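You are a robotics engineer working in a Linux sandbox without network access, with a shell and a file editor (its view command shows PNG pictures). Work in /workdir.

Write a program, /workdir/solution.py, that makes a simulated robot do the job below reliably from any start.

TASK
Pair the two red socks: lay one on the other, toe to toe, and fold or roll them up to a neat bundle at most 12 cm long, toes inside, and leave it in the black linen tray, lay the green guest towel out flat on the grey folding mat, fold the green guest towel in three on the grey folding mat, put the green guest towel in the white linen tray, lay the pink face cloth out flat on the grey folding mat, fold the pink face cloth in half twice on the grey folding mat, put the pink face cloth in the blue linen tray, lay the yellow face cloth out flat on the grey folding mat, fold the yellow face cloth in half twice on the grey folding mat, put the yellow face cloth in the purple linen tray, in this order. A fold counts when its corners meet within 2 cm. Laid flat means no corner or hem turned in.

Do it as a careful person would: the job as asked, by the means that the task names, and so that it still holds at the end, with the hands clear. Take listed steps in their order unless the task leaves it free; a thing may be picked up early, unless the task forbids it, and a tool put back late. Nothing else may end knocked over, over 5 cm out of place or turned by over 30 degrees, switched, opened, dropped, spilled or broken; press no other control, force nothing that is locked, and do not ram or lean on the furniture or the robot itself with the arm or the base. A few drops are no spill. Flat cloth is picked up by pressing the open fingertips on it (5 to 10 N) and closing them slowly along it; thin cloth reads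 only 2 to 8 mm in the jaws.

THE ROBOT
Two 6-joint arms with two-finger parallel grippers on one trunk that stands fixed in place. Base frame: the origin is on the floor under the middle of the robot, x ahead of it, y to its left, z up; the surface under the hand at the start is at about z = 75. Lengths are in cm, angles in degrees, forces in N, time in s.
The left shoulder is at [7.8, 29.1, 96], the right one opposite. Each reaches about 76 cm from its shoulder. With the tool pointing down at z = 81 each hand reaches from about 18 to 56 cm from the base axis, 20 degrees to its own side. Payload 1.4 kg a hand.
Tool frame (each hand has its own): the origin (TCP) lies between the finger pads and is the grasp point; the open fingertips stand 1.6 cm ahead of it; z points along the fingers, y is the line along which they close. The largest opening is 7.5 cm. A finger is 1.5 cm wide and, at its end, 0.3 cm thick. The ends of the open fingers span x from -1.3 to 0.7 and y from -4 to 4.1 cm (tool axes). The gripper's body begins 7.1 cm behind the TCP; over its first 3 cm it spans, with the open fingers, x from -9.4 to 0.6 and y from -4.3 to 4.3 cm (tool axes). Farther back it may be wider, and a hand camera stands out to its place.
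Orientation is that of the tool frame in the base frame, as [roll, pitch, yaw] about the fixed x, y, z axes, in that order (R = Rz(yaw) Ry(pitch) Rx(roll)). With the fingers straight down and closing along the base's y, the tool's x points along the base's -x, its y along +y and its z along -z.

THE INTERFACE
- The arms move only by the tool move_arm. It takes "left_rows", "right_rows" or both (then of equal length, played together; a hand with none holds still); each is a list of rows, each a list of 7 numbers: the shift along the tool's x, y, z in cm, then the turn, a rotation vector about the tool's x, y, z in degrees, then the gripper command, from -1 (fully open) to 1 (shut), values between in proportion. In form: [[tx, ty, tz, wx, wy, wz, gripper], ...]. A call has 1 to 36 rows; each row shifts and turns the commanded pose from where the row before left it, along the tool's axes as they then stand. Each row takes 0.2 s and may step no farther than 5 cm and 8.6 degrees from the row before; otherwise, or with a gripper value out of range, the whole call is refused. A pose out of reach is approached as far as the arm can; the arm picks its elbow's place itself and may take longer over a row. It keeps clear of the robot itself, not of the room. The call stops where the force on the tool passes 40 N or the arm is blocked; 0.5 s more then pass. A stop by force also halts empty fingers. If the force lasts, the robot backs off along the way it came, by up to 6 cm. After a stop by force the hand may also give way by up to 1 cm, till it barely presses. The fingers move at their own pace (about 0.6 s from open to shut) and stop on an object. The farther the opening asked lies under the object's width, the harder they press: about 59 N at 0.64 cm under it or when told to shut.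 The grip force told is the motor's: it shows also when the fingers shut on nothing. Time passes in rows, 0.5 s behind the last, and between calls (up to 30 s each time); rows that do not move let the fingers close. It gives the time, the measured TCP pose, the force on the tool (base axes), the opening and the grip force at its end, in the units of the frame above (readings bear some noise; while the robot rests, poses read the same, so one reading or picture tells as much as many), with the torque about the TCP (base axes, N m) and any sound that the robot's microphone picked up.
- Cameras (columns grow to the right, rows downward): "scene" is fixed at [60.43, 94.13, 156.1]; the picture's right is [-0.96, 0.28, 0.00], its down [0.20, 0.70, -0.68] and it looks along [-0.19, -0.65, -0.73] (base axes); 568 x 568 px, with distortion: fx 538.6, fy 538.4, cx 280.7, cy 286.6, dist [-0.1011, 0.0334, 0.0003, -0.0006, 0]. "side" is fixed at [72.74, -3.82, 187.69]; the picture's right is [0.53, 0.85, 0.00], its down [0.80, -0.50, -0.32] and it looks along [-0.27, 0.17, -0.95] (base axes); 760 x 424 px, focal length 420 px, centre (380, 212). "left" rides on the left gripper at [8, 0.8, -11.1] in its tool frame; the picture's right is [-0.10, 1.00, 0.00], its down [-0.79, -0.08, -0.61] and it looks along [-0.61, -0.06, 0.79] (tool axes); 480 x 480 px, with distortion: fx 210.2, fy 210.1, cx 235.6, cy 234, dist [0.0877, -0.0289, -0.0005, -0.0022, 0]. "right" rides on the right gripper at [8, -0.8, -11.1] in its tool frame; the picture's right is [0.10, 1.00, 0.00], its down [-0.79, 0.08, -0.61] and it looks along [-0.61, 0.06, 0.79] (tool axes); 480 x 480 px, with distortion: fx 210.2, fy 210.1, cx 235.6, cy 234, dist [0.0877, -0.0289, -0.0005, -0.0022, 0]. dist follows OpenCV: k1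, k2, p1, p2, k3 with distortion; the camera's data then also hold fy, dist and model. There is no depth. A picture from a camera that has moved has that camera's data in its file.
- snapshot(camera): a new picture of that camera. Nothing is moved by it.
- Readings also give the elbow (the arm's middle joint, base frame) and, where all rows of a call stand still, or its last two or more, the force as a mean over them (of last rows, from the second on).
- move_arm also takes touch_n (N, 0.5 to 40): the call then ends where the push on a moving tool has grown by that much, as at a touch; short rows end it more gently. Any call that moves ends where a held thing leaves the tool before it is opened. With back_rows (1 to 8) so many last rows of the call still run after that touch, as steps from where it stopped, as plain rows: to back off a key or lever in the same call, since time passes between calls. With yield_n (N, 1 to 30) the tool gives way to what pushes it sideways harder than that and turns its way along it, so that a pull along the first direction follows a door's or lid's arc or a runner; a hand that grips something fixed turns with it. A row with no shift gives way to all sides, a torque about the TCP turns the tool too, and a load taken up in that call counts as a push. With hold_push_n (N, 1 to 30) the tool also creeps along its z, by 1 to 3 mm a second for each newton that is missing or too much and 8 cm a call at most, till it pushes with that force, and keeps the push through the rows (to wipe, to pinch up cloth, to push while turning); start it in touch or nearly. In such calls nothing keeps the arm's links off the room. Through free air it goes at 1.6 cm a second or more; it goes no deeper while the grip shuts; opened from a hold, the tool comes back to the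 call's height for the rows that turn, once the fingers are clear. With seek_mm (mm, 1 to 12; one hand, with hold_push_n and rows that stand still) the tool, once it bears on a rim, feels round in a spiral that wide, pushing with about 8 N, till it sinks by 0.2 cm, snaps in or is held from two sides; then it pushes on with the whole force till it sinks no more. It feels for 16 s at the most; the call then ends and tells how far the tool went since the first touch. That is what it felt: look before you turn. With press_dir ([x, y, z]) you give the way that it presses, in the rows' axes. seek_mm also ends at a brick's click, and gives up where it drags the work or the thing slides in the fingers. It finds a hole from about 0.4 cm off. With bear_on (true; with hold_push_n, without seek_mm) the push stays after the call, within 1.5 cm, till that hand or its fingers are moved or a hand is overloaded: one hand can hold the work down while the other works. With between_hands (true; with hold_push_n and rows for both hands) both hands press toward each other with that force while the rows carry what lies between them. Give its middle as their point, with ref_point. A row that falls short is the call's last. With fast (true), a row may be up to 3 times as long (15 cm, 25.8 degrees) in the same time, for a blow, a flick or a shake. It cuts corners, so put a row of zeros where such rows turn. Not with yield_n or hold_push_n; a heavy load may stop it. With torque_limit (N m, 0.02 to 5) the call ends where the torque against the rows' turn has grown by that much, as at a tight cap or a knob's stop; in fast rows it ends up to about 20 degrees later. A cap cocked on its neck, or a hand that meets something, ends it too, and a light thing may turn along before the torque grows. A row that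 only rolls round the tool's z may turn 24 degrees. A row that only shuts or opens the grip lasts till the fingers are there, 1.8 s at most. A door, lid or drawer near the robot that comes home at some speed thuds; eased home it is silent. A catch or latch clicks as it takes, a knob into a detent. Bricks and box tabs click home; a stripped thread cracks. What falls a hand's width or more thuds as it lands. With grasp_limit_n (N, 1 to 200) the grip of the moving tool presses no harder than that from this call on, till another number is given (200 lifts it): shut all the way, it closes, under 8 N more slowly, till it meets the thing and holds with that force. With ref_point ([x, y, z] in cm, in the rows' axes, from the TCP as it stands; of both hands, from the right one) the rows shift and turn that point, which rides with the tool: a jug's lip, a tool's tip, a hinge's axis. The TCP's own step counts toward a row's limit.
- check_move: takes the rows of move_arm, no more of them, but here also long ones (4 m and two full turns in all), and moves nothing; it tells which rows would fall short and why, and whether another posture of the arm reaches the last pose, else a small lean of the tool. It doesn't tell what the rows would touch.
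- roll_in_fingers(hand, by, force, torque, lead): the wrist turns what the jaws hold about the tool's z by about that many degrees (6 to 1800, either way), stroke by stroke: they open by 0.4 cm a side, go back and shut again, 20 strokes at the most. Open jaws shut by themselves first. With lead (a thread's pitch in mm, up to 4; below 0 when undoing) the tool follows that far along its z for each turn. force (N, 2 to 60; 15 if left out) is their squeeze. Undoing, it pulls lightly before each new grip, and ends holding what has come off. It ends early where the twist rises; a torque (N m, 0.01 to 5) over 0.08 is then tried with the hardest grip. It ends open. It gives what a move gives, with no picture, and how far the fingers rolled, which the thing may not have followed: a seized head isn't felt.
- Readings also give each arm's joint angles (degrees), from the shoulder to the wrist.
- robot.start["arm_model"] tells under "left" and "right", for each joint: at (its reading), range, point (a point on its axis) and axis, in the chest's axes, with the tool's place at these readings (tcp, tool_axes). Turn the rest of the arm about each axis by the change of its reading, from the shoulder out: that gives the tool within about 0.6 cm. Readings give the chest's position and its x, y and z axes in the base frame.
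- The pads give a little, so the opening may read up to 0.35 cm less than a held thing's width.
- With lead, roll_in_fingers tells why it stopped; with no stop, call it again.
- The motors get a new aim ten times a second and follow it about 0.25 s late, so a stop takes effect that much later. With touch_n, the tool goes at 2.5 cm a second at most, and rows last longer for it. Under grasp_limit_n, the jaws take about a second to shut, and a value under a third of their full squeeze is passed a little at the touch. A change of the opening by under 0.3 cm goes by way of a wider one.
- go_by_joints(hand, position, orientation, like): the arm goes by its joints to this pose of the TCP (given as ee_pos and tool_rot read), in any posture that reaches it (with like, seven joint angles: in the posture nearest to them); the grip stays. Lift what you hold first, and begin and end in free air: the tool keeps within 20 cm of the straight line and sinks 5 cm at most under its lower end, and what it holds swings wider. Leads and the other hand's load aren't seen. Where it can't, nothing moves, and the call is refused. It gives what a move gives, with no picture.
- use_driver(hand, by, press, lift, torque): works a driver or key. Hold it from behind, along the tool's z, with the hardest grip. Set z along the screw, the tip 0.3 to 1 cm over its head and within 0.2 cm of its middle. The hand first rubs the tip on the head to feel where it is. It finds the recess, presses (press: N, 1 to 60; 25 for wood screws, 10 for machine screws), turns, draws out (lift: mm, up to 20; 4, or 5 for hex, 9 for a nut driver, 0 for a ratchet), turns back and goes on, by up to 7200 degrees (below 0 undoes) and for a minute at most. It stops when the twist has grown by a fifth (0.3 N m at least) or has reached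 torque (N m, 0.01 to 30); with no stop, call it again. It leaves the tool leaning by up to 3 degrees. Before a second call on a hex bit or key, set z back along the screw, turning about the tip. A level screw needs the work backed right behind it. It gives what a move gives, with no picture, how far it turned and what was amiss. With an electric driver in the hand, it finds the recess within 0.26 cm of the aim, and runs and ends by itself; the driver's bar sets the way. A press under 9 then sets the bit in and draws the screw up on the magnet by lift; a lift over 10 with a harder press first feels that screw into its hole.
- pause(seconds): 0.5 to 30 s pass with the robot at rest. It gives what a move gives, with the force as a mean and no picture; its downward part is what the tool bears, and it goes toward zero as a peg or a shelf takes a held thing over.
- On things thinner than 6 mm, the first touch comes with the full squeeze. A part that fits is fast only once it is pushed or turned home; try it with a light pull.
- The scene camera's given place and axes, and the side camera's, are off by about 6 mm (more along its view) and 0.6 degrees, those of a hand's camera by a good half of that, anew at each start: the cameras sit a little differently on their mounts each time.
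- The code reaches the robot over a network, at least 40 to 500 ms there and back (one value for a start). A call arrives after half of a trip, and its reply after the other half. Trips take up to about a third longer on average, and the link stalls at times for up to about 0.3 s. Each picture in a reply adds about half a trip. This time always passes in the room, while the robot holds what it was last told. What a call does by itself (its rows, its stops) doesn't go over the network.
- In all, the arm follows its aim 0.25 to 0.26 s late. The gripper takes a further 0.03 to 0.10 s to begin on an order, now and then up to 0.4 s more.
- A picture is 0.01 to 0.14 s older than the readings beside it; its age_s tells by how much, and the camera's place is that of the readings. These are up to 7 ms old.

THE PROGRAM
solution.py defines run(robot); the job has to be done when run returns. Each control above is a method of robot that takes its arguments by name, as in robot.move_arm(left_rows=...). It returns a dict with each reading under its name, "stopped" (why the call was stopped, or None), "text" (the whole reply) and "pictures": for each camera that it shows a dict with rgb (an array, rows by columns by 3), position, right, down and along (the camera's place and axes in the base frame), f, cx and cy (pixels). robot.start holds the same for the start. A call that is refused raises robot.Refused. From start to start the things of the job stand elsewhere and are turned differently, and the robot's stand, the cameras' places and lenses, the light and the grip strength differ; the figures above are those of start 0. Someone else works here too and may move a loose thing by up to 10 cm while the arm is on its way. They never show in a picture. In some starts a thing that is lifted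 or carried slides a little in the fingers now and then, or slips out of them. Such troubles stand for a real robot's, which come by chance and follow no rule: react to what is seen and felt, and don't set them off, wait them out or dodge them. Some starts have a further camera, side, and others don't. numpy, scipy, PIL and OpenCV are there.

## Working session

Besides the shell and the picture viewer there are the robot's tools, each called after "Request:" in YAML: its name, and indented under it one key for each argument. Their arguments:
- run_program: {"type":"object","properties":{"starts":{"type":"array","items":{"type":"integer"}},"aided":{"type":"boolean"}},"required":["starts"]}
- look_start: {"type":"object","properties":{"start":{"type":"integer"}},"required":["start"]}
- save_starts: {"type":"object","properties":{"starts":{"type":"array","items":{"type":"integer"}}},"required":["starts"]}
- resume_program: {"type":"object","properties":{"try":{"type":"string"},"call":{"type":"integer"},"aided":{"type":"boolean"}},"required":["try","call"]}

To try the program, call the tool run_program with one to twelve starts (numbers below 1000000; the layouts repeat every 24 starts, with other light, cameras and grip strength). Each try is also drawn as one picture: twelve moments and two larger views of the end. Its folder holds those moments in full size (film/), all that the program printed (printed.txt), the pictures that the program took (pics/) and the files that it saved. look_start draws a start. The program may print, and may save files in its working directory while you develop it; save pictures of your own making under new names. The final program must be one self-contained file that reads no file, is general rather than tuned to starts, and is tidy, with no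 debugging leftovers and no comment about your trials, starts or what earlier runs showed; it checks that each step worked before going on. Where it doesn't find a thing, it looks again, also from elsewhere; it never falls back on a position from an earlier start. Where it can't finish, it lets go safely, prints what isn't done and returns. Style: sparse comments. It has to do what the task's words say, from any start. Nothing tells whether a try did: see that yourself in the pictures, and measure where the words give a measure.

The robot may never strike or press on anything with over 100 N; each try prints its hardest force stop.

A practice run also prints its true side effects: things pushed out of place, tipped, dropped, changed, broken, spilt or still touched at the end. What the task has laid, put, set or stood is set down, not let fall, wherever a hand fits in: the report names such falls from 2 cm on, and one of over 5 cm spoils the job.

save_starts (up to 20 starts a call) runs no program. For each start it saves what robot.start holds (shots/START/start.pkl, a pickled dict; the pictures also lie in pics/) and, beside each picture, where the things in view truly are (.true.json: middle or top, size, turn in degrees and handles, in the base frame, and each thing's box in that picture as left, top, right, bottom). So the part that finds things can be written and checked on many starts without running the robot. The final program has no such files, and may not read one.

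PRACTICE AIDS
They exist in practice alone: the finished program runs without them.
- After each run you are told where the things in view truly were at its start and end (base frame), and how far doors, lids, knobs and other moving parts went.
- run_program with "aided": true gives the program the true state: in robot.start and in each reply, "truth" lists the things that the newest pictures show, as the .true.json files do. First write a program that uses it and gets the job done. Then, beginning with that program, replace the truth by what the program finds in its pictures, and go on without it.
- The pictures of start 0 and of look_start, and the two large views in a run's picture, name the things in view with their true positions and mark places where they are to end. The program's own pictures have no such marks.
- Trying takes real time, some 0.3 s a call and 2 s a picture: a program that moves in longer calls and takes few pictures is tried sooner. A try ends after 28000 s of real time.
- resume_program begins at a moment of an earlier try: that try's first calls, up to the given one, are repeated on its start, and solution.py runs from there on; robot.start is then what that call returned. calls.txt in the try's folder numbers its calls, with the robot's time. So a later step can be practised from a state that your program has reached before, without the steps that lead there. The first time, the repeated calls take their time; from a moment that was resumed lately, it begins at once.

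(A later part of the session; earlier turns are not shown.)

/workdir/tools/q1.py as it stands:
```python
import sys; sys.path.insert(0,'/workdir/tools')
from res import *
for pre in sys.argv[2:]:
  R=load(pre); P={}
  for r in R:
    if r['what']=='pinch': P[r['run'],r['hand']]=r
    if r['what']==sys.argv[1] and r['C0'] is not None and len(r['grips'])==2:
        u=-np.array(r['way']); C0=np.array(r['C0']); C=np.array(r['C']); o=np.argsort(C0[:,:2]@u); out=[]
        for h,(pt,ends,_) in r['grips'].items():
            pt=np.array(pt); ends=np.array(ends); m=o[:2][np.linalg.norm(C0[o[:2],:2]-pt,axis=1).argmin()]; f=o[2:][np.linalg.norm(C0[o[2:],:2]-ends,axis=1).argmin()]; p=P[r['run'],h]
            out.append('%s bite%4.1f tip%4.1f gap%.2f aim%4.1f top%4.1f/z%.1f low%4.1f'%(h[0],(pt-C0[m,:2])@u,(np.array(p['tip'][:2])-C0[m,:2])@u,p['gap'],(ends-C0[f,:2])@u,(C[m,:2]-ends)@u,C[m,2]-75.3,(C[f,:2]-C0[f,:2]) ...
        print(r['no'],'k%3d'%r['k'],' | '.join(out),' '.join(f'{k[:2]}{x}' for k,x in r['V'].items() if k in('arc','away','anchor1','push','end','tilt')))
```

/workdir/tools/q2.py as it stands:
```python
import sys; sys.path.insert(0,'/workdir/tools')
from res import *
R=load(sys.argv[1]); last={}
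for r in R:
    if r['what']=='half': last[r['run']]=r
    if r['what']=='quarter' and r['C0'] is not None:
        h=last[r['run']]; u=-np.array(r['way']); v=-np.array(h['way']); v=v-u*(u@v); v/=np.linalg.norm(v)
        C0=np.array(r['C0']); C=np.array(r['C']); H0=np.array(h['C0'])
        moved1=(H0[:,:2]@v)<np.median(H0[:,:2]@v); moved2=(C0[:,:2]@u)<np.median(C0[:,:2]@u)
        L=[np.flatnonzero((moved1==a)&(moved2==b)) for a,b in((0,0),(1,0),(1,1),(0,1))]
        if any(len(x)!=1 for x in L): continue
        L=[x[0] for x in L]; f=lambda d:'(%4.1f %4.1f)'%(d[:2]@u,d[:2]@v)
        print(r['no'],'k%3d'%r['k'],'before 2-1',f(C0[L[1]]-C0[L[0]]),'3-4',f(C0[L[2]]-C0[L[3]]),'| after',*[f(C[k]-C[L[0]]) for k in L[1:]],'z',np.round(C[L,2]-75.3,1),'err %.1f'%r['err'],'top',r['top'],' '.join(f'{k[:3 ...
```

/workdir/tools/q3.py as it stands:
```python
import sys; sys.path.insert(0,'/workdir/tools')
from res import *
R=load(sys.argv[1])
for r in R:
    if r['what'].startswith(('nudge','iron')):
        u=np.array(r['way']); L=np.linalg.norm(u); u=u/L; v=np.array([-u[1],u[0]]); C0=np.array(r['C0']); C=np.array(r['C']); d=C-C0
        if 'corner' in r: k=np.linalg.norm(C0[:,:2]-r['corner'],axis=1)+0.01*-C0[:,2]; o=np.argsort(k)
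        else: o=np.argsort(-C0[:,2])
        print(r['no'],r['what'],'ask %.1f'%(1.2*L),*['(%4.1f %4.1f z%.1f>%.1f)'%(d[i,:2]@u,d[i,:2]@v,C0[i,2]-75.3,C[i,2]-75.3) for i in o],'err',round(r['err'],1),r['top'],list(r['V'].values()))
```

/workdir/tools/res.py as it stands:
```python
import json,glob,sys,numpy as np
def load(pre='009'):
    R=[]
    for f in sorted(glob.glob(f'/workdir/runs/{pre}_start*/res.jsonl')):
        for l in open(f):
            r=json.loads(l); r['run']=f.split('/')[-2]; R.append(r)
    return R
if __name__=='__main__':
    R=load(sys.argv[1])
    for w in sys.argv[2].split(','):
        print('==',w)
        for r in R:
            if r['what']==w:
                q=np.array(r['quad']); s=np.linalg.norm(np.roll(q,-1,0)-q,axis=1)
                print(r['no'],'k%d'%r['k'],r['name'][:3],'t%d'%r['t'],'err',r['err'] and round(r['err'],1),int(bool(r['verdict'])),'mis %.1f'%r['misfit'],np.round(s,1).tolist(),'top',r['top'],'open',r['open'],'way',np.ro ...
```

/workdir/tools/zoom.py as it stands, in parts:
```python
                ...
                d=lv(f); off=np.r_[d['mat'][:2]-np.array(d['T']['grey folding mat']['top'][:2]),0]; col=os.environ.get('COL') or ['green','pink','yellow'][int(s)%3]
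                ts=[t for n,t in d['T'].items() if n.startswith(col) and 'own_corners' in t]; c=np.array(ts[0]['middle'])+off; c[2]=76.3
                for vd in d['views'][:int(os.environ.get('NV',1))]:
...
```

```bash
cd /workdir; export OMP_NUM_THREADS=1; sed -i "s/c=np.array(ts\[0\]\['middle'\])+off/c=np.array(ts[0]['corners']).mean(0)+off/" tools/zoom.py; python3 tools/res.py 012 quarter,stowed | cut -c1-230
```

```text
== quarter
43 k29 pin t271 err 25.5 0 mis 0.6 [14.0, 24.6, 13.9, 24.8] top 77.0 open 0.58 way [0.0, -1.0] l place=0.2 past=0.3 bite=0.75 lip=0.6 dip=14.0 end=1.9 arc=0.9 away=0 anchor=0.6 push=4.0 squeeze=8.0
43 k68 pin t673 err 3.1 1 mis 1.0 [14.1, 13.6, 13.4, 12.7] top 78.7 open 0.31 way [-0.2, -1.0] l place=0.0 past=0.3 bite=0.4 lip=0.6 dip=14.0 end=1.9 arc=0.9 away=1.5 anchor=1.0 push=7.0 squeeze=14.0
43 k102 pin t980 err 4.0 0 mis 0.9 [14.7, 13.7, 13.5, 13.2] top 79.7 open 0.33 way [-0.0, -1.0] l place=0.0 past=1.0 bite=0.75 lip=0.6 dip=5.0 end=1.9 arc=0.6 away=0 anchor=0.6 push=4.0 squeeze=14.0
43 k127 pin t1237 err 24.4 0 mis 0.6 [12.8, 24.1, 13.7, 25.2] top 77.7 open 0.56 way [0.1, -1.0] l place=0.2 past=0.3 bite=0.75 lip=0.6 dip=9.0 end=1.9 arc=0.9 away=1.5 anchor=1.0 push=7.0 squeeze=8.0
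62 k39 yel t340 err 4.0 0 mis 0.8 [14.6, 12.0, 13.7, 12.9] top 79.6 open 0.31 way [0.2, -1.0] r place=0.0 past=1.0 bite=0.75 lip=1.1 dip=9.0 end=1.9 arc=0.6 away=1.5 anchor=1.0 push=7.0 squeeze=14.0
62 k58 yel t503 err 3.9 1 mis 0.7 [13.4, 12.4, 13.5, 13.4] top 80.0 open 0.31 way [-0.1, -1.0] r place=0.2 past=0.3 bite=0.4 lip=0.6 dip=9.0 end=2.6 arc=0.9 away=1.5 anchor=1.3 push=4.0 squeeze=14.0
62 k101 yel t893 err 4.5 1 mis 1.5 [14.4, 12.6, 14.4, 12.9] top 79.1 open 0.32 way [0.2, -1.0] r place=0.2 past=1.0 bite=0.75 lip=1.1 dip=14.0 end=1.9 arc=0.9 away=1.5 anchor=0.6 push=4.0 squeeze=14.0
62 k121 yel t1077 err 10.4 0 mis 3.0 [18.1, 13.2, 12.4, 13.4] top 79.7 open 0.33 way [-0.0, -1.0] r place=0.0 past=0.3 bite=0.75 lip=0.6 dip=9.0 end=1.9 arc=0.9 away=1.5 anchor=1.3 push=4.0 squeeze=14.0
62 k147 yel t1326 err 4.0 1 mis 0.7 [13.6, 13.4, 13.2, 14.1] top 78.8 open 0.31 way [-0.0, -1.0] r place=0.2 past=1.0 bite=0.4 lip=0.6 dip=14.0 end=1.9 arc=0.9 away=0 anchor=1.3 push=7.0 squeeze=8.0
74 k26 yel t218 err 2.1 1 mis 1.2 [13.4, 12.3, 11.9, 13.8] top 79.4 open 0.28 way [-0.1, -1.0] r place=0.0 past=1.0 bite=0.75 lip=0.6 dip=9.0 end=1.9 arc=0.9 away=1.5 anchor=1.0 push=7.0 squeeze=14.0
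74 k79 yel t668 err 4.7 0 mis 2.8 [13.5, 13.3, 13.7, 12.7] top 80.7 open 0.3 way [-0.0, -1.0] r place=0.2 past=1.0 bite=0.75 lip=1.1 dip=9.0 end=2.6 arc=0.9 away=0 anchor=0.0 push=7.0 squeeze=8.0
74 k114 yel t1014 err 24.7 0 mis 0.8 [12.8, 24.1, 12.6, 24.7] top 77.6 open 0.56 way [0.1, -1.0] r place=0.0 past=0.3 bite=0.75 lip=0.6 dip=9.0 end=1.9 arc=0.9 away=0 anchor=0.0 push=7.0 squeeze=8.0
74 k141 yel t1247 err 4.1 1 mis 1.1 [12.7, 12.9, 14.5, 12.4] top 81.4 open 0.29 way [0.0, -1.0] r place=0.2 past=1.0 bite=0.75 lip=1.1 dip=9.0 end=2.6 arc=0.9 away=1.5 anchor=1.0 push=4.0 squeeze=14.0
74 k161 yel t1438 err 15.3 0 mis 3.7 [13.4, 18.1, 12.6, 16.0] top 79.7 open 0.35 way [0.1, -1.0] r place=0.2 past=1.0 bite=0.4 lip=1.1 dip=5.0 end=1.9 arc=0.6 away=1.5 anchor=0.6 push=4.0 squeeze=14.0
76 k60 pin t542 err 20.0 0 mis 3.7 [22.0, 14.9, 17.0, 13.1] top 79.4 open 0.37 way [-0.0, -1.0] r place=0.2 past=1.0 bite=0.4 lip=0.6 dip=5.0 end=1.9 arc=0.9 away=0 anchor=1.0 push=7.0 squeeze=8.0
76 k82 pin t757 err 16.8 0 mis 4.5 [16.3, 12.7, 19.6, 15.0] top 79.0 open 0.38 way [-0.1, -1.0] r place=0.0 past=0.3 bite=0.4 lip=0.6 dip=5.0 end=2.6 arc=0.9 away=0 anchor=0.0 push=7.0 squeeze=14.0
76 k120 pin t1104 err 3.7 1 mis 0.8 [13.9, 13.2, 13.4, 12.6] top 79.6 open 0.29 way [-0.0, -1.0] r place=0.0 past=1.0 bite=0.75 lip=1.1 dip=14.0 end=2.6 arc=0.6 away=0 anchor=0.6 push=7.0 squeeze=14.0
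76 k157 pin t1460 err 4.0 1 mis 0.6 [14.2, 13.8, 13.4, 13.7] top 79.6 open 0.3 way [-0.1, -1.0] r place=0.2 past=0.3 bite=0.4 lip=0.6 dip=5.0 end=1.9 arc=0.9 away=1.5 anchor=0.0 push=7.0 squeeze=14.0
77 k29 yel t252 err 4.3 1 mis 0.8 [13.7, 13.9, 13.1, 12.5] top 78.5 open 0.31 way [-0.2, -1.0] l place=0.2 past=0.3 bite=0.75 lip=0.6 dip=9.0 end=1.9 arc=0.9 away=0 anchor=1.3 push=7.0 squeeze=14.0
77 k64 yel t562 err 3.2 1 mis 0.7 [13.8, 13.3, 12.7, 13.0] top 79.2 open 0.3 way [-0.1, -1.0] l place=0.2 past=1.0 bite=0.75 lip=1.1 dip=5.0 end=1.9 arc=0.9 away=1.5 anchor=1.3 push=7.0 squeeze=8.0
77 k105 yel t924 err 3.6 1 mis 0.8 [12.1, 12.9, 12.0, 14.1] top 79.4 open 0.28 way [-0.2, -1.0] l place=0.0 past=0.3 bite=0.4 lip=1.1 dip=14.0 end=1.9 arc=0.6 away=0 anchor=0.0 push=7.0 squeeze=14.0
77 k151 yel t1325 err 3.8 1 mis 0.7 [13.4, 13.3, 13.0, 13.3] top 78.6 open 0.31 way [-0.2, -1.0] l place=0.0 past=0.3 bite=0.4 lip=0.6 dip=5.0 end=2.6 arc=0.6 away=0 anchor=1.0 push=7.0 squeeze=8.0
== stowed
43 k106 pin t1015 err 5.3 0 mis 1.8 [12.5, 15.8, 14.0, 13.1] top 78.7 open 0.33 way [0.7, -0.7] l by=knot bite=0.75 lip=0.6 dip=9.0 anchor=1.0 push=4.0 squeeze=8.0 drag=1.5 peel=0.3 tilt=0 open=2.0
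62 k43 yel t370 err 5.9 0 mis 3.3 [12.9, 12.7, 13.8, 15.2] top 79.4 open 0.31 way [-0.6, -0.8] l by=knot bite=0.4 lip=1.1 dip=5.0 anchor=0.0 push=4.0 squeeze=14.0 drag=0.0 peel=0.3 tilt=30 open=2.0
62 k62 yel t535 err 3.7 0 mis 1.7 [13.0, 12.6, 13.1, 12.8] top 79.6 open 0.3 way [0.0, -1.0] l by=spine bite=0.75 lip=0.6 dip=14.0 anchor=0.6 push=4.0 squeeze=14.0 drag=1.5 peel=0.3 tilt=0 open=2.0
62 k105 yel t922 err 4.5 1 mis 0.8 [12.9, 12.9, 14.0, 12.5] top 79.0 open 0.3 way [-0.2, 1.0] l by=mid bite=0.75 lip=0.6 dip=14.0 anchor=1.3 push=4.0 squeeze=8.0 drag=0.0 peel=0.85 tilt=0 open=2.0
74 k30 yel t253 err 3.4 1 mis 1.2 [13.3, 13.0, 12.0, 12.0] top 79.2 open 0.29 way [1.0, 0.2] l by=any bite=0.75 lip=0.6 dip=9.0 anchor=1.0 push=7.0 squeeze=8.0 drag=0.0 peel=0.3 tilt=30 open=3.5
74 k83 yel t705 err 4.0 0 mis 2.3 [13.2, 13.5, 12.4, 14.1] top 78.4 open 0.3 way [0.6, 0.8] l by=mid bite=0.75 lip=0.6 dip=9.0 anchor=1.3 push=4.0 squeeze=8.0 drag=1.5 peel=0.85 tilt=30 open=3.5
74 k143 yel t1272 err 6.6 0 mis 3.6 [16.2, 12.9, 11.9, 12.4] top 79.6 open 0.3 way [1.0, -0.0] l by=any bite=0.4 lip=1.1 dip=14.0 anchor=1.0 push=4.0 squeeze=14.0 drag=0.0 peel=0.85 tilt=30 open=3.5
76 k122 pin t1129 err 3.1 1 mis 1.1 [13.4, 13.0, 13.8, 12.8] top 79.2 open 0.29 way [1.0, 0.1] l by=spine bite=0.4 lip=1.1 dip=14.0 anchor=0.0 push=7.0 squeeze=8.0 drag=1.5 peel=0.3 tilt=0 open=3.5
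76 k161 pin t1490 err 16.7 0 mis 3.4 [12.2, 19.0, 16.2, 23.3] top 80.9 open 0.46 way [0.0, 1.0] l by=any bite=0.75 lip=1.1 dip=14.0 anchor=0.0 push=4.0 squeeze=14.0 drag=1.5 peel=0.85 tilt=30 open=3.5
77 k33 yel t279 err 4.8 0 mis 2.3 [12.1, 13.4, 14.0, 11.6] top 79.6 open 0.28 way [-0.2, -1.0] l by=spine bite=0.4 lip=0.6 dip=9.0 anchor=1.3 push=7.0 squeeze=8.0 drag=0.0 peel=0.3 tilt=30 open=2.0
77 k68 yel t592 err 7.1 0 mis 3.1 [16.2, 13.3, 12.4, 11.5] top 78.8 open 0.3 way [0.1, 1.0] l by=near bite=0.4 lip=1.1 dip=14.0 anchor=1.0 push=4.0 squeeze=14.0 drag=0.0 peel=0.3 tilt=30 open=3.5
77 k111 yel t970 err 9.3 0 mis 6.1 [14.1, 16.9, 14.0, 14.2] top 80.7 open 0.3 way [0.5, -0.9] l by=spine bite=0.75 lip=1.1 dip=5.0 anchor=1.3 push=4.0 squeeze=14.0 drag=0.0 peel=0.85 tilt=30 open=2.0
77 k161 yel t1387 err 17.5 0 mis 4.8 [22.5, 13.7, 24.3, 14.7] top 79.7 open 0.44 way [-0.7, 0.7] l by=corner bite=0.4 lip=0.6 dip=9.0 anchor=0.0 push=4.0 squeeze=8.0 drag=0.0 peel=0.3 tilt=0 open=3.5
84 k35 gre t334 err 3.7 1 mis 1.0 [25.9, 11.9, 25.4, 13.9] top 79.5 open 0.32 way [1.0, -0.1] l by=end bite=0.75 lip=0.6 dip=14.0 anchor=0.0 push=4.0 squeeze=14.0 drag=0.0 peel=0.3 tilt=30 open=3.5
84 k72 gre t707 err 4.9 0 mis 1.4 [12.4, 27.7, 14.1, 25.4] top 78.8 open 0.34 way [1.0, 0.0] l by=end bite=0.75 lip=1.1 dip=5.0 anchor=0.6 push=7.0 squeeze=14.0 drag=1.5 peel=0.3 tilt=30 open=2.0
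```

```bash
cd /workdir; export OMP_NUM_THREADS=1; python3 tools/zoom.py 4 380 12 012_74:26 012_62:58,147 012_77:64,151 012_76:120 012_43:68 012_74:141 && echo ok
```

```text
8
ok
```

View /workdir/view/a.png

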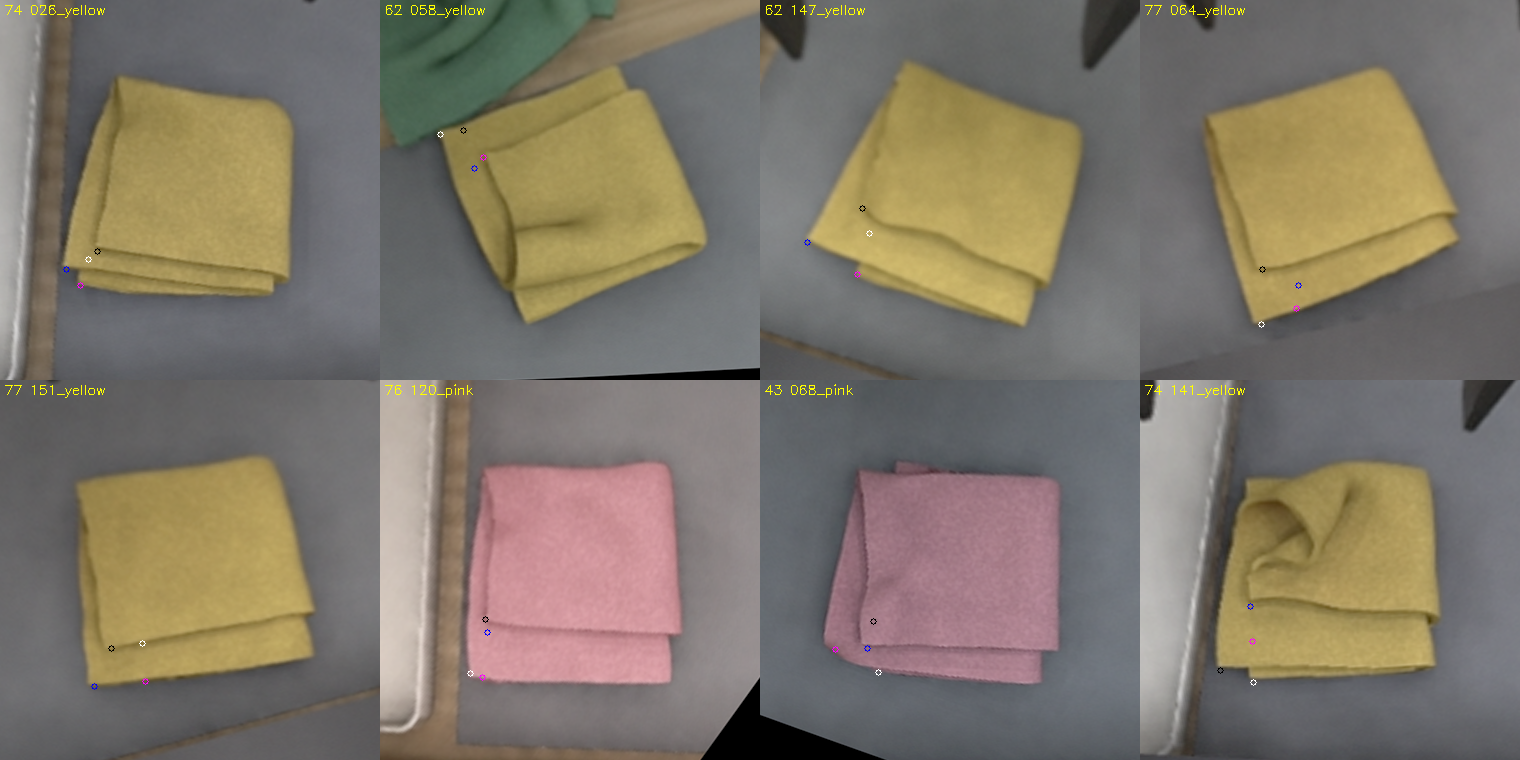

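```bash
cd /workdir; export OMP_NUM_THREADS=1; python3 tools/q1.py half 012 | cut -c1-200; python3 tools/q2.py 012 | cut -c1-250
```

```text
43 k 24 r bite 1.7 tip 1.7 gap0.53 aim-0.8 top 3.1/z0.7 low-1.4 | l bite 1.5 tip 1.4 gap0.61 aim-1.1 top 4.7/z0.4 low-1.2 ar0.55 aw1.5 an0.8 pu4.0
43 k 53 l bite 2.0 tip 1.4 gap0.51 aim-0.4 top 3.8/z0.9 low-1.4 | r bite 1.1 tip 0.2 gap0.92 aim-1.0 top 4.7/z2.9 low-1.7 ar0.8 aw1.5 an0.0 pu4.0
43 k 66 r bite 2.0 tip 1.7 gap1.22 aim-1.1 top 2.8/z2.4 low 0.4 | l bite 1.4 tip 1.1 gap0.45 aim-1.5 top 3.0/z0.9 low-1.6 ar0.55 aw1.5 an0.0 pu7.0
43 k 97 r bite 2.2 tip 2.0 gap0.48 aim-1.2 top 1.8/z0.3 low-1.4 | l bite 1.2 tip 0.9 gap0.47 aim-1.8 top 3.9/z0.7 low-1.4 ar0.55 aw0 an0.0 pu7.0
43 k125 r bite 2.2 tip 1.6 gap0.49 aim-1.1 top 2.7/z0.5 low-1.9 | l bite 1.5 tip 1.0 gap0.62 aim-2.1 top 2.3/z2.3 low-1.4 ar0.55 aw0 an0.0 pu4.0
62 k 27 l bite 1.9 tip 1.6 gap0.55 aim-1.2 top 4.3/z0.9 low-2.5 | r bite 2.3 tip 2.0 gap0.89 aim-1.3 top 3.5/z0.6 low-1.2 ar0.55 aw1.5 an0.8 pu7.0
62 k 37 l bite 2.4 tip 2.1 gap0.50 aim-0.7 top 3.0/z1.0 low-1.0 | r bite 2.1 tip 2.0 gap0.65 aim-0.6 top 3.5/z0.4 low-1.1 ar0.55 aw1.5 an0.8 pu4.0
62 k 56 l bite 1.7 tip 1.7 gap0.53 aim-1.2 top 3.1/z0.3 low-1.1 | r bite 2.0 tip 1.8 gap0.34 aim-1.0 top 3.5/z0.3 low-0.9 ar0.55 aw0 an0.8 pu7.0
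62 k 99 l bite 2.1 tip 1.7 gap0.47 aim-0.6 top 2.6/z0.7 low-0.9 | r bite 2.3 tip 2.1 gap0.51 aim-0.8 top 4.0/z0.5 low-0.8 ar0.55 aw0 an0.8 pu7.0
62 k119 r bite 2.0 tip 1.0 gap0.47 aim-1.4 top 2.4/z0.9 low-1.5 | l bite 0.7 tip-0.1 gap0.35 aim-1.8 top 3.0/z0.3 low-2.3 ar0.55 aw1.5 an0.0 pu7.0
62 k142 r bite 1.8 tip 1.3 gap0.34 aim-0.8 top 2.5/z0.3 low-1.3 | l bite 1.9 tip 1.5 gap0.54 aim-1.3 top 2.4/z1.9 low-1.4 ar0.55 aw0 an0.8 pu4.0
74 k 21 r bite 1.8 tip 1.5 gap1.43 aim-0.9 top 2.9/z1.2 low 0.1 | l bite 1.5 tip 0.8 gap0.55 aim-1.3 top 1.9/z2.2 low-1.1 ar0.8 aw1.5 an0.0 pu7.0
74 k 75 r bite 1.4 tip 0.8 gap0.36 aim-0.8 top 2.0/z0.3 low-0.5 | l bite 1.6 tip 0.7 gap0.36 aim-2.0 top 3.4/z0.3 low-1.9 ar0.8 aw0 an0.0 pu4.0
74 k107 r bite 2.0 tip 1.6 gap0.52 aim-1.2 top 2.8/z0.6 low-1.2 | l bite 1.4 tip 0.6 gap0.56 aim-1.4 top 2.6/z2.3 low-0.7 ar0.55 aw0 an0.0 pu4.0
74 k139 r bite 1.9 tip 1.6 gap0.60 aim-0.9 top 2.6/z0.5 low-1.8 | l bite 1.8 tip 1.2 gap0.47 aim-0.5 top 2.9/z1.4 low-0.0 ar0.55 aw1.5 an0.0 pu7.0
74 k159 r bite 1.9 tip 2.1 gap1.25 aim-0.8 top 1.7/z0.5 low-0.2 | l bite 1.0 tip 1.3 gap1.24 aim-1.0 top 3.5/z0.9 low-0.4 ar0.55 aw0 an0.8 pu7.0
76 k 21 r bite 1.6 tip 1.6 gap0.60 aim-0.6 top 4.4/z0.4 low-0.9 | l bite 1.5 tip 0.7 gap0.50 aim-1.1 top 1.7/z1.9 low-1.8 ar0.55 aw1.5 an0.8 pu4.0
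76 k 56 r bite 1.3 tip 1.5 gap0.55 aim-0.5 top 3.1/z0.7 low-0.5 | l bite 1.4 tip 1.2 gap0.31 aim-1.1 top 2.9/z0.3 low-1.7 ar0.55 aw0 an0.8 pu4.0
76 k 78 l bite 1.7 tip 1.4 gap0.81 aim-1.3 top 3.5/z2.1 low-1.2 | r bite 2.1 tip 1.7 gap0.80 aim-1.0 top 4.2/z0.7 low-1.6 ar0.8 aw1.5 an0.8 pu7.0
76 k118 r bite 1.4 tip 1.1 gap0.53 aim-0.8 top 3.4/z0.5 low-1.4 | l bite 1.5 tip 0.9 gap0.82 aim-1.0 top 2.4/z0.9 low-1.4 ar0.55 aw0 an0.0 pu4.0
76 k138 r bite 0.9 tip 0.9 gap0.41 aim-1.8 top-2.1/z3.6 low-0.3 | l bite 1.7 tip 0.5 gap0.33 aim-1.3 top-3.4/z3.5 low-2.4 ar0.8 aw1.5 an0.0 pu7.0
76 k155 r bite 1.5 tip 1.0 gap1.04 aim-1.6 top 3.1/z0.5 low-2.2 | l bite 1.8 tip 1.2 gap0.60 aim-1.4 top 2.7/z1.6 low-1.4 ar0.55 aw1.5 an0.0 pu7.0
77 k 25 r bite 2.5 tip 1.2 gap0.60 aim-0.7 top 3.1/z0.3 low-1.3 | l bite 1.9 tip 1.0 gap0.67 aim-1.6 top 3.1/z1.3 low-0.9 ar0.55 aw0 an0.0 pu4.0
77 k 60 r bite 2.3 tip 2.2 gap0.40 aim-0.9 top 2.7/z0.3 low-1.6 | l bite 1.8 tip 1.8 gap0.38 aim-1.1 top 2.9/z0.3 low-0.4 ar0.55 aw1.5 an0.8 pu4.0
77 k101 r bite 2.3 tip 1.6 gap0.32 aim-0.7 top 2.6/z0.4 low-1.0 | l bite 1.5 tip 1.4 gap0.44 aim-0.9 top 4.6/z0.7 low-0.5 ar0.8 aw1.5 an0.8 pu4.0
77 k147 r bite 2.1 tip 2.0 gap0.38 aim-0.0 top 3.0/z0.4 low 0.0 | l bite 1.6 tip 1.7 gap0.56 aim 0.0 top 2.8/z2.2 low 0.8 ar0.55 aw1.5 an0.8 pu7.0
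43 k 29 before 2-1 (-0.6  4.4) 3-4 (-0.2  3.4) | after (-0.9  4.4) (-25.3  3.3) (-24.8 -0.1) z [0.3 0.3 0.5 0.3] err 25.5 top 77.0 pla=0.2 pas=0.3 bit=0.75 lip=0.6 dip=14.0 end=1.9 arc=0.9 awa=0 anc=0.6 pus=4.0 squ=8.0
43 k 68 before 2-1 (-1.1  2.9) 3-4 ( 0.9  1.4) | after (-0.9  3.0) ( 1.9  2.1) (-0.1  1.8) z [0.3 0.3 0.3 3.1] err 3.1 top 78.7 pla=0.0 pas=0.3 bit=0.4 lip=0.6 dip=14.0 end=1.9 arc=0.9 awa=1.5 anc=1.0 pus=7.0 squ=14.0
43 k102 before 2-1 (-1.1  3.5) 3-4 (-0.2  2.0) | after (-1.4  3.4) ( 2.5  2.3) (-0.9  0.9) z [0.3 0.3 0.7 2.3] err 4.0 top 79.7 pla=0.0 pas=1.0 bit=0.75 lip=0.6 dip=5.0 end=1.9 arc=0.6 awa=0 anc=0.6 pus=4.0 squ=14.0
43 k127 before 2-1 ( 0.0  1.7) 3-4 ( 0.7  3.6) | after (-0.3  1.7) (-24.2  1.0) (-24.4 -2.6) z [0.3 2.3 0.4 0.3] err 24.4 top 77.7 pla=0.2 pas=0.3 bit=0.75 lip=0.6 dip=9.0 end=1.9 arc=0.9 awa=1.5 anc=1.0 pus=7.0 squ=8.0
62 k 39 before 2-1 (-0.6  3.1) 3-4 ( 0.1  4.1) | after (-0.6  3.1) ( 0.2  4.0) (-0.9  0.3) z [0.3 0.9 1.2 2.5] err 4.0 top 79.6 pla=0.0 pas=1.0 bit=0.75 lip=1.1 dip=9.0 end=1.9 arc=0.6 awa=1.5 anc=1.0 pus=7.0 squ=14.0
62 k 58 before 2-1 (-0.2  2.9) 3-4 ( 0.4  3.4) | after (-0.1  2.9) ( 1.4  2.7) (-0.8 -0.5) z [0.3 0.3 1.  2.3] err 3.9 top 80.0 pla=0.2 pas=0.3 bit=0.4 lip=0.6 dip=9.0 end=2.6 arc=0.9 awa=1.5 anc=1.3 pus=4.0 squ=14.0
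62 k101 before 2-1 ( 0.4  3.0) 3-4 ( 0.8  4.2) | after ( 0.5  3.0) ( 1.2  4.1) ( 1.4 -0.4) z [0.3 0.6 1.2 3.1] err 4.5 top 79.1 pla=0.2 pas=1.0 bit=0.75 lip=1.1 dip=14.0 end=1.9 arc=0.9 awa=1.5 anc=0.6 pus=4.0 squ=14.0
62 k121 before 2-1 (-1.2  3.5) 3-4 (-0.6  2.5) | after (-1.1  3.5) ( 2.0  0.2) (-7.6  4.2) z [0.3 0.3 0.3 2.3] err 10.4 top 79.7 pla=0.0 pas=0.3 bit=0.75 lip=0.6 dip=9.0 end=1.9 arc=0.9 awa=1.5 anc=1.3 pus=4.0 squ=14.0
62 k147 before 2-1 (-0.7  2.6) 3-4 ( 0.1  3.0) | after (-0.5  2.8) ( 3.3  1.8) ( 0.2 -0.5) z [0.3 1.2 0.6 3.2] err 4.0 top 78.8 pla=0.2 pas=1.0 bit=0.4 lip=0.6 dip=14.0 end=1.9 arc=0.9 awa=0 anc=1.3 pus=7.0 squ=8.0
74 k 26 before 2-1 (-0.0  1.3) 3-4 ( 0.7  1.7) | after ( 0.0  1.8) ( 0.9  1.0) (-0.9 -0.1) z [0.3 1.5 1.8 2.5] err 2.1 top 79.4 pla=0.0 pas=1.0 bit=0.75 lip=0.6 dip=9.0 end=1.9 arc=0.9 awa=1.5 anc=1.0 pus=7.0 squ=14.0
74 k 79 before 2-1 (-0.8  2.4) 3-4 (-0.1  2.0) | after (-1.1  3.6) ( 1.5  0.9) (-1.1 -1.1) z [0.3 0.3 2.1 2.6] err 4.7 top 80.7 pla=0.2 pas=1.0 bit=0.75 lip=1.1 dip=9.0 end=2.6 arc=0.9 awa=0 anc=0.0 pus=7.0 squ=8.0
74 k114 before 2-1 (-0.5  2.0) 3-4 ( 0.0  2.6) | after (-0.8  1.9) (-24.6  2.1) (-24.4 -0.4) z [0.3 2.3 0.3 0.3] err 24.7 top 77.6 pla=0.0 pas=0.3 bit=0.75 lip=0.6 dip=9.0 end=1.9 arc=0.9 awa=0 anc=0.0 pus=7.0 squ=8.0
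74 k141 before 2-1 (-0.3  2.4) 3-4 ( 0.3  3.4) | after (-0.2  2.5) ( 1.7  1.9) (-0.1 -1.6) z [0.3 0.4 0.9 2.4] err 4.1 top 81.4 pla=0.2 pas=1.0 bit=0.75 lip=1.1 dip=9.0 end=2.6 arc=0.9 awa=1.5 anc=1.0 pus=4.0 squ=14.0
74 k161 before 2-1 (-1.1  3.0) 3-4 (-0.1  1.1) | after (-1.8  3.5) ( 1.0  1.1) (-13.9  4.3) z [0.3 0.9 2.6 0.3] err 15.3 top 79.7 pla=0.2 pas=1.0 bit=0.4 lip=1.1 dip=5.0 end=1.9 arc=0.6 awa=1.5 anc=0.6 pus=4.0 squ=14.0
76 k 60 before 2-1 (-0.4  3.4) 3-4 (-2.7  1.3) | after (-1.1  3.6) ( 4.8  1.5) (-15.1  3.7) z [0.3 0.3 0.7 0.3] err 20.0 top 79.4 pla=0.2 pas=1.0 bit=0.4 lip=0.6 dip=5.0 end=1.9 arc=0.9 awa=0 anc=1.0 pus=7.0 squ=8.0
76 k 82 before 2-1 (-1.0  4.3) 3-4 (-0.3  3.6) | after (-1.2  4.5) ( 1.8  4.0) (-15.1  4.4) z [0.3 0.9 1.2 0.3] err 16.8 top 79.0 pla=0.0 pas=0.3 bit=0.4 lip=0.6 dip=5.0 end=2.6 arc=0.9 awa=0 anc=0.0 pus=7.0 squ=14.0
76 k120 before 2-1 ( 0.1  2.8) 3-4 ( 0.9  4.0) | after ( 0.1  2.9) ( 0.7  2.6) (-0.5 -0.7) z [0.3 0.3 1.  2.7] err 3.7 top 79.6 pla=0.0 pas=1.0 bit=0.75 lip=1.1 dip=14.0 end=2.6 arc=0.6 awa=0 anc=0.6 pus=7.0 squ=14.0
76 k157 before 2-1 (-0.8  2.6) 3-4 ( 0.3  3.7) | after (-0.6  2.9) ( 2.4  3.2) ( 1.3 -0.3) z [0.3 0.3 0.3 3. ] err 4.0 top 79.6 pla=0.2 pas=0.3 bit=0.4 lip=0.6 dip=5.0 end=1.9 arc=0.9 awa=1.5 anc=0.0 pus=7.0 squ=14.0
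77 k 29 before 2-1 ( 0.1  2.5) 3-4 (-0.1  1.6) | after (-0.0  2.5) ( 3.6  2.4) ( 1.5  1.0) z [0.3 0.6 0.3 2.1] err 4.3 top 78.5 pla=0.2 pas=0.3 bit=0.75 lip=0.6 dip=9.0 end=1.9 arc=0.9 awa=0 anc=1.3 pus=7.0 squ=14.0
77 k 64 before 2-1 ( 0.4  1.4) 3-4 ( 0.7  3.1) | after ( 0.3  1.4) ( 2.4  2.1) ( 1.9 -0.7) z [0.3 0.6 1.  2.4] err 3.2 top 79.2 pla=0.2 pas=1.0 bit=0.75 lip=1.1 dip=5.0 end=1.9 arc=0.9 awa=1.5 anc=1.3 pus=7.0 squ=8.0
77 k105 before 2-1 ( 0.8  2.0) 3-4 ( 0.9  3.5) | after ( 0.9  1.8) ( 0.1  2.4) (-1.1 -1.0) z [0.3 0.3 1.3 2.2] err 3.6 top 79.4 pla=0.0 pas=0.3 bit=0.4 lip=1.1 dip=14.0 end=1.9 arc=0.6 awa=0 anc=0.0 pus=7.0 squ=14.0
77 k151 before 2-1 (-0.2  2.0) 3-4 (-0.3  2.2) | after (-0.1  2.4) ( 3.0  2.5) ( 1.7  0.5) z [0.3 0.8 0.7 1.9] err 3.8 top 78.6 pla=0.0 pas=0.3 bit=0.4 lip=0.6 dip=5.0 end=2.6 arc=0.6 awa=0 anc=1.0 pus=7.0 squ=8.0
```

```bash
cd /workdir; export OMP_NUM_THREADS=1; grep -n -A12 "PLAN half" runs/012_start62/say.txt | sed -n 1,32p | cut -c1-260; cat src/x_res.py; cat tools/replay.py | head -40; ls tools/sim; python3 tools/q3.py 012 | cut -c1-220
```

```text
60:[#89 201/1000] PLAN half 2.83 ['left','right'] [-1.0,0.0] {'past': 0.5,'tuck': 1.2}
61-[#91 207/1006] close left [-0.3,0.0] 0.019999999552965164 yaw/lean -100.01 37.18
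62-[#92 207/1007] close right [-0.3,0.0] 0.0 yaw/lean 82.99 8.06
63-[#93 208/1010] down [23.0,9.8,75.9] [0.1,11.0,23.7] [23.2,-9.8,75.6] [-1.1,-0.1,4.8]
64-[#94 213/1025] shut [24.7,9.0,76.0] [-0.4,2.2,7.8] 0.55 10.2 [24.7,-10.2,75.6] [-0.4,1.6,8.4] 0.89 8.0
65-[#95 216/1039] over [-0.2,0.1,-0.1] [-3.2,1.1,0.9] 0.55 [-0.2,0.1,0.3] [-1.4,-1.3,0.5] 0.53
66-[#98 224/1056] NOTE half True [14.4,25.1,12.7,23.8] misfit 0.59 off 2.12 err 5.6 0.57 78.2 [[46.0,-12.3,75.7],[49.4,-11.7,75.9],[50.1,12.2,76.2],[44.5,12.4,75.7]]
67-[#98 224/1056] UPSET the yellow face cloth lies askew
68-[#99 228/1060] JOB yellow face cloth
69-[#103 234/1067]    cand [(0.55,8.9),(0.92,0.5),(0.87,0.6),(0.91,8.9)]
70-[#103 234/1067] hold left [37.9,9.8] 129.78 -14.78 right [39.1,-10.7] 240.86 4.14
71-[#105 237/1072] close left [-0.1,0.0] 0.0 yaw/lean 39.78 4.0
72-[#106 237/1073] close right [-0.1,0.1] 0.019999999552965164 yaw/lean -29.14 4.0
--
85:[#127 298/1233] PLAN half 2.35 ['left','right'] [-1.0,0.0] {'past': 1.0,'tuck': 0.0}
86-[#129 303/1239] close left [-0.3,0.3] 0.0 yaw/lean -91.88 27.27
87-[#130 303/1241] close right [-0.1,-0.1] 0.0 yaw/lean 82.62 4.0
88-[#131 304/1243] down [23.3,10.0,75.9] [-1.2,4.5,16.5] [23.6,-10.0,75.6] [0.6,0.7,1.6]
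89-[#132 309/1258] shut [25.0,9.7,75.9] [-0.8,1.1,5.9] 0.5 9.9 [25.0,-10.3,75.7] [0.5,1.1,5.5] 0.65 5.0
90-[#133 313/1269] over [-0.1,-0.1,0.2] [-0.7,0.0,0.6] 0.5 [-0.2,0.1,0.3] [-1.5,-0.7,0.3] 0.4
91-[#136 320/1283] NOTE half True [13.6,25.3,13.3,23.7] misfit 0.63 off 1.33 err 4.06 0.57 77.8 [[46.3,-12.1,75.8],[50.3,-11.4,75.7],[49.6,12.6,76.3],[46.4,12.7,75.6]]
92-[#136 320/1283] PLAN quarter 0.28 ['right'] [0.2,-1.0] {'place': 0.0,'past': 1.0,'bite': 0.75,'lip': 1.1,'dip': 9.0}
93-[#138 324/1289] close right [-0.6,-0.1] 0.009999999776482582 yaw/lean 9.31 13.0
94-[#139 326/1292] down [43.0,-11.3,76.0] [-1.7,0.5,5.0]
95-[#140 330/1306] shut [42.5,-9.5,75.7] [-0.9,-2.7,7.7] 1.3 12.3
96-[#141 333/1319] over [-0.1,0.0,0.2] [-2.4,-2.6,2.5] 1.29
97-[#144 340/1334] NOTE quarter False [14.6,12.0,13.7,12.9] misfit 0.77 off 2.35 err 3.98 0.31 79.6 [[46.9,12.0,77.8],[50.4,13.6,76.5],[49.7,12.7,76.2],[46.5,12.8,75.6]]
--
136:[#198 464/1719] PLAN half 5.34 ['left','right'] [-1.0,0.1] {'past': 0.5,'tuck': 0.0}
137-[#200 468/1723] close left [0.0,0.0] 0.0 yaw/lean 75.78 14.55
138-[#201 468/1724] close right [0.0,0.0] 0.009999999776482582 yaw/lean -67.22 14.55
139-[#202 470/1727] down [23.5,9.8,75.7] [0.6,3.8,11.2] [22.0,-10.5,75.7] [0.6,-4.8,7.3]
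import time,numpy as np
from scipy.spatial.transform import Rotation
def run(robot):
    r=robot.start; h=min(('left','right'),key=lambda h:r[h+'_ee_pos'][2]); g=1-2*r[h+'_finger_gap']/7.5
    R=Rotation.from_euler('xyz',r[h+'_tool_rot'],degrees=True).as_matrix()
    def mv(tag,rows,**k):
        t=time.time(); s=robot.move_arm(**{h+'_rows':[[*map(float,R.T@np.array(d,float)),0,0,0,float(x)] for d,x in rows]},**k)
        T=[np.round(t['own_corners'][0],0).tolist() for t in s.get('truth',[]) if t['name']=='red sock']
        print(tag,'t%.1f real%.0f'%(s['time_s'],time.time()-t),s[h+'_ee_pos'],s[h+'_contact_force'],s[h+'_finger_gap'],s[h+'_gripper_force'],(s['stopped'] or '')[:60],T)
    Z=(0,0,0)
    mv('pinch',[(Z,g)]*3+[(Z,(g+1)/2),(Z,1),(Z,1)],hold_push_n=PUSH,grasp_limit_n=SQ)
    mv('lift',[((0.5,1,2),1)]*5)
    robot.snapshot(camera=h)
    mv('on',[((1,2,-1.5),1)]*5)
    mv('open',[(Z,0.2),((0,0,1),0.2),((0,0,2),0.2),((0,0,2),0.2)])
    mv('wait',[((0,0,1),0.2)]*4)
    mv('wait',[((0,0,1),0.2)]*4)
    robot.snapshot(camera=h)
PUSH=7.0; SQ=10.0
"""replays a run's pictures through the calibration"""
import sys,glob,pickle,json,numpy as np,cv2,copy,os
sys.path.insert(0,'/workdir/tools')
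from lg import log
from vs import G
def picture(f):
    d=json.load(open(f[:-4]+'.json')); d['rgb']=cv2.imread(f)[:,:,::-1]; return d
class Stub:
    def __init__(s,run):
        s.start=pickle.load(open('/workdir/shots/%s/start.pkl'%run.split('start')[1],'rb'))
        s.start['pictures']={c:picture(f'/workdir/runs/{run}/pics/000_{c}.png') for c in ('scene','left','right')}
def begin(run):
    rig=G['Rig'](Stub(run)); d=rig.now
    rig.world.find_mat(rig.mask_arms(G['View']('scene',d['pictures']['scene'])))
    for c in ('scene','left','right'): rig.view_of(c,d['pictures'][c],tips=c!='scene')
    return rig
def steps(run,rig):
    fs=iter(sorted([f for f in glob.glob(f'/workdir/runs/{run}/pics/*.png') if not os.path.basename(f).startswith('000')],key=lambda f:int(os.path.basename(f).split('_')[0]))); moves=[]
    for i,(n,kw,r,t) in enumerate(log(run)):
        if n!='snapshot': rig.now=r; moves.append((kw,r))
        else:
            f=next(fs); assert kw['camera'] in f
            yield i+1,kw['camera'],picture(f),moves,r
MUJOCO_LOG.TXT
cs.py
t1.py
43 iron_half ask 1.2 ( 0.3 -0.0 z0.7>0.6) ( 0.6  0.2 z0.4>0.3) (-0.0 -0.0 z0.3>0.3) ( 0.2  0.1 z0.3>0.3) err 4.5 77.1 [20.0]
43 iron_half ask 1.2 (-0.0  0.1 z0.7>0.6) ( 0.0  0.0 z0.3>0.3) ( 0.0  0.0 z0.3>0.3) ( 0.0  0.0 z0.3>0.3) err 3.6 77.1 [20.0]
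43 nudge_quarter ask 2.0 ( 1.6  1.2 z2.3>1.9) ( 0.8  0.4 z0.3>0.3) ( 1.0  0.2 z0.3>0.3) ( 1.1  0.3 z0.7>0.8) err 4.0 79.1 [3.2, 1.0]
62 nudge_quarter ask 2.7 ( 2.3 -0.5 z2.5>2.0) ( 0.1  0.0 z0.3>0.3) ( 0.3  0.1 z0.9>0.9) ( 0.5  0.4 z1.2>1.2) err 4.3 79.0 [3.2, 1.0]
62 nudge_quarter ask 3.0 ( 2.7  0.4 z2.3>2.7) ( 1.6  0.1 z0.3>0.3) ( 0.2  0.2 z0.3>0.2) ( 1.8  0.1 z1.0>1.8) err 3.2 79.4 [1.8, 2.5]
62 iron_quarter ask 1.2 ( 0.6  0.4 z3.1>3.2) ( 0.2  0.1 z1.2>1.1) (-0.0  0.0 z0.6>0.6) (-0.0  0.0 z0.3>0.3) err 4.3 79.1 [8.0]
62 iron_half ask 1.2 ( 0.0  0.0 z1.9>1.9) ( 0.0  0.0 z0.3>0.3) ( 0.0  0.0 z0.3>0.3) ( 0.0  0.0 z0.3>0.3) err 3.0 77.2 [8.0]
62 iron_quarter ask 1.2 ( 0.1 -0.1 z3.2>3.2) ( 0.0  0.0 z1.2>1.1) ( 0.1  0.1 z0.6>0.5) ( 0.0  0.0 z0.3>0.3) err 3.9 79.2 [20.0]
62 nudge_quarter ask 2.5 ( 2.9 -1.2 z3.2>3.7) ( 1.0  0.1 z0.3>0.3) ( 1.0  0.2 z1.1>1.2) ( 1.7  2.5 z0.5>0.5) err 3.5 79.7 [3.2, 1.0]
74 iron_half ask 1.2 ( 0.6  0.2 z2.2>2.3) ( 0.2 -0.1 z1.2>1.2) (-0.0  0.0 z0.3>0.3) ( 0.2  0.1 z0.3>0.4) err 1.8 77.6 [8.0]
74 nudge_quarter ask 1.9 ( 1.8  1.6 z2.5>3.9) ( 0.8 -0.1 z0.3>0.3) ( 1.2  3.0 z1.8>2.1) ( 1.1 -0.3 z1.5>1.3) err 3.7 79.2 [1.8, 6.0]
74 nudge_half ask 0.0 ( nan  nan z0.3>0.9) ( nan  nan z0.3>0.3) ( nan  nan z0.3>0.3) ( nan  nan z0.3>0.3) err 2.5 77.9 [3.2, 1.0]
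74 nudge_quarter ask 2.7 ( 1.6 -0.3 z2.1>1.9) ( 1.1 -0.4 z0.3>0.3) ( 2.1 -1.2 z2.6>2.5) ( 0.9 -0.2 z0.3>0.3) err 3.4 79.5 [1.8, 6.0]
74 iron_half ask 1.2 ( 0.0  0.0 z2.3>2.3) ( 0.1 -0.0 z0.6>0.6) ( 0.1 -0.0 z0.4>0.4) ( 0.0  0.0 z0.3>0.3) err 2.8 77.6 [8.0]
74 nudge_half ask 3.0 ( 2.0 -2.1 z0.6>0.3) ( 1.7 -1.5 z0.4>0.3) (-1.0 -3.0 z2.3>2.3) (-1.1 -2.5 z0.3>0.3) err 2.6 77.6 [1.8, 2.5]
76 nudge_half ask 3.0 ( 2.5 -1.9 z0.7>0.5) ( 0.2  0.9 z0.3>0.3) (-0.7 -3.5 z0.3>0.3) (-0.8 -3.0 z0.3>0.3) err 3.4 77.9 [3.2, 6.0]
76 nudge_half ask 3.0 ( 1.6  0.9 z0.7>0.3) ( 0.3 -0.0 z0.3>0.3) (-0.8  1.4 z2.1>2.1) (-0.1  0.2 z0.3>0.3) err 4.4 77.4 [1.8, 6.0]
76 nudge_half ask 3.0 ( 2.6  0.9 z3.6>4.3) ( 1.8  0.4 z0.3>0.3) (-0.1  1.1 z0.3>0.3) ( 0.0  1.8 z3.5>3.5) err 3.1 79.6 [3.2, 2.5]
77 nudge_half ask 3.0 ( 4.6  1.4 z1.0>0.5) ( 2.4  1.6 z0.3>0.9) (-0.8  0.5 z0.3>0.3) (-0.8  0.5 z1.3>1.2) err 2.5 77.3 [1.8, 2.5]
77 nudge_quarter ask 1.2 ( 2.6 -0.5 z2.1>1.7) ( 0.4 -0.5 z0.3>0.3) ( 0.8 -0.7 z0.6>0.3) ( 1.4 -0.1 z0.3>0.3) err 4.1 78.1 [3.2, 1.0]
77 nudge_half ask 0.0 ( nan  nan z0.3>1.0) ( nan  nan z0.3>1.1) ( nan  nan z0.3>0.3) ( nan  nan z0.3>0.3) err 3.2 77.4 [3.2, 2.5]
77 nudge_quarter ask 2.6 ( 4.6 -0.2 z2.4>1.8) ( 1.3 -0.2 z0.3>0.3) ( 1.2 -0.2 z0.6>0.5) ( 2.1 -0.4 z1.0>0.4) err 3.7 78.7 [1.8, 2.5]
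77 nudge_half ask 3.0 ( 3.4  2.2 z0.7>0.7) ( 0.8  0.8 z0.5>0.3) (-1.0  4.0 z0.4>0.4) (-0.9  2.3 z0.3>0.6) err 3.6 77.3 [3.2, 6.0]
77 iron_quarter ask 1.2 (-0.1 -0.0 z2.2>2.2) ( 0.0  0.0 z1.3>1.3) ( 0.0  0.0 z0.3>0.3) ( 0.0  0.0 z0.3>0.3) err 3.5 79.4 [8.0]
77 nudge_quarter ask 3.0 ( 2.3  3.4 z2.2>3.0) ( 1.8 -0.1 z0.3>0.8) ( 1.5  4.3 z0.3>0.6) ( 1.9  3.9 z1.3>1.4) err 5.6 79.4 [3.2, 1.0]
77 nudge_half ask 3.0 ( 3.1  1.1 z0.6>0.4) ( 1.6  2.0 z0.4>0.3) (-0.4 -0.3 z0.3>0.3) (-0.3 -0.5 z2.2>2.2) err 2.2 77.5 [1.8, 1.0]
77 iron_quarter ask 1.2 ( 0.1 -0.2 z1.9>1.9) ( 0.0  0.0 z0.8>0.8) ( 0.0  0.0 z0.7>0.7) ( 0.0  0.0 z0.3>0.3) err 3.8 78.6 [8.0]
77 nudge_quarter ask 1.4 ( 1.4 -0.5 z1.9>1.3) ( 0.2 -0.5 z0.3>0.3) ( 0.9 -0.1 z0.7>0.7) ( 0.2 -0.3 z0.8>0.3) err 3.6 78.4 [1.8, 2.5]
84 nudge_third ask 1.2 ( 0.2 -0.3 z0.3>0.3) ( 0.2 -0.3 z2.5>2.4) ( 0.4 -0.7 z1.0>1.0) ( 0.4 -0.7 z3.0>3.2) err 2.6 79.0 [3.2, 6.0]
84 nudge_third ask 3.0 ( 7.3 -0.3 z2.9>0.2) ( 1.5  0.2 z3.0>2.9) ( 1.0  0.3 z2.0>1.9) (10.3 -0.5 z2.9>0.3) err 5.3 78.5 [1.8, 1.0]/workdir/tools/q3.py:6: RuntimeWarning: invalid value encountered in divide
  u=np.array(r['way']); L=np.linalg.norm(u); u=u/L; v=np.array([-u[1],u[0]]); C0=np.array(r['C0']); C=np.array(r['C']); d=C-C0
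```

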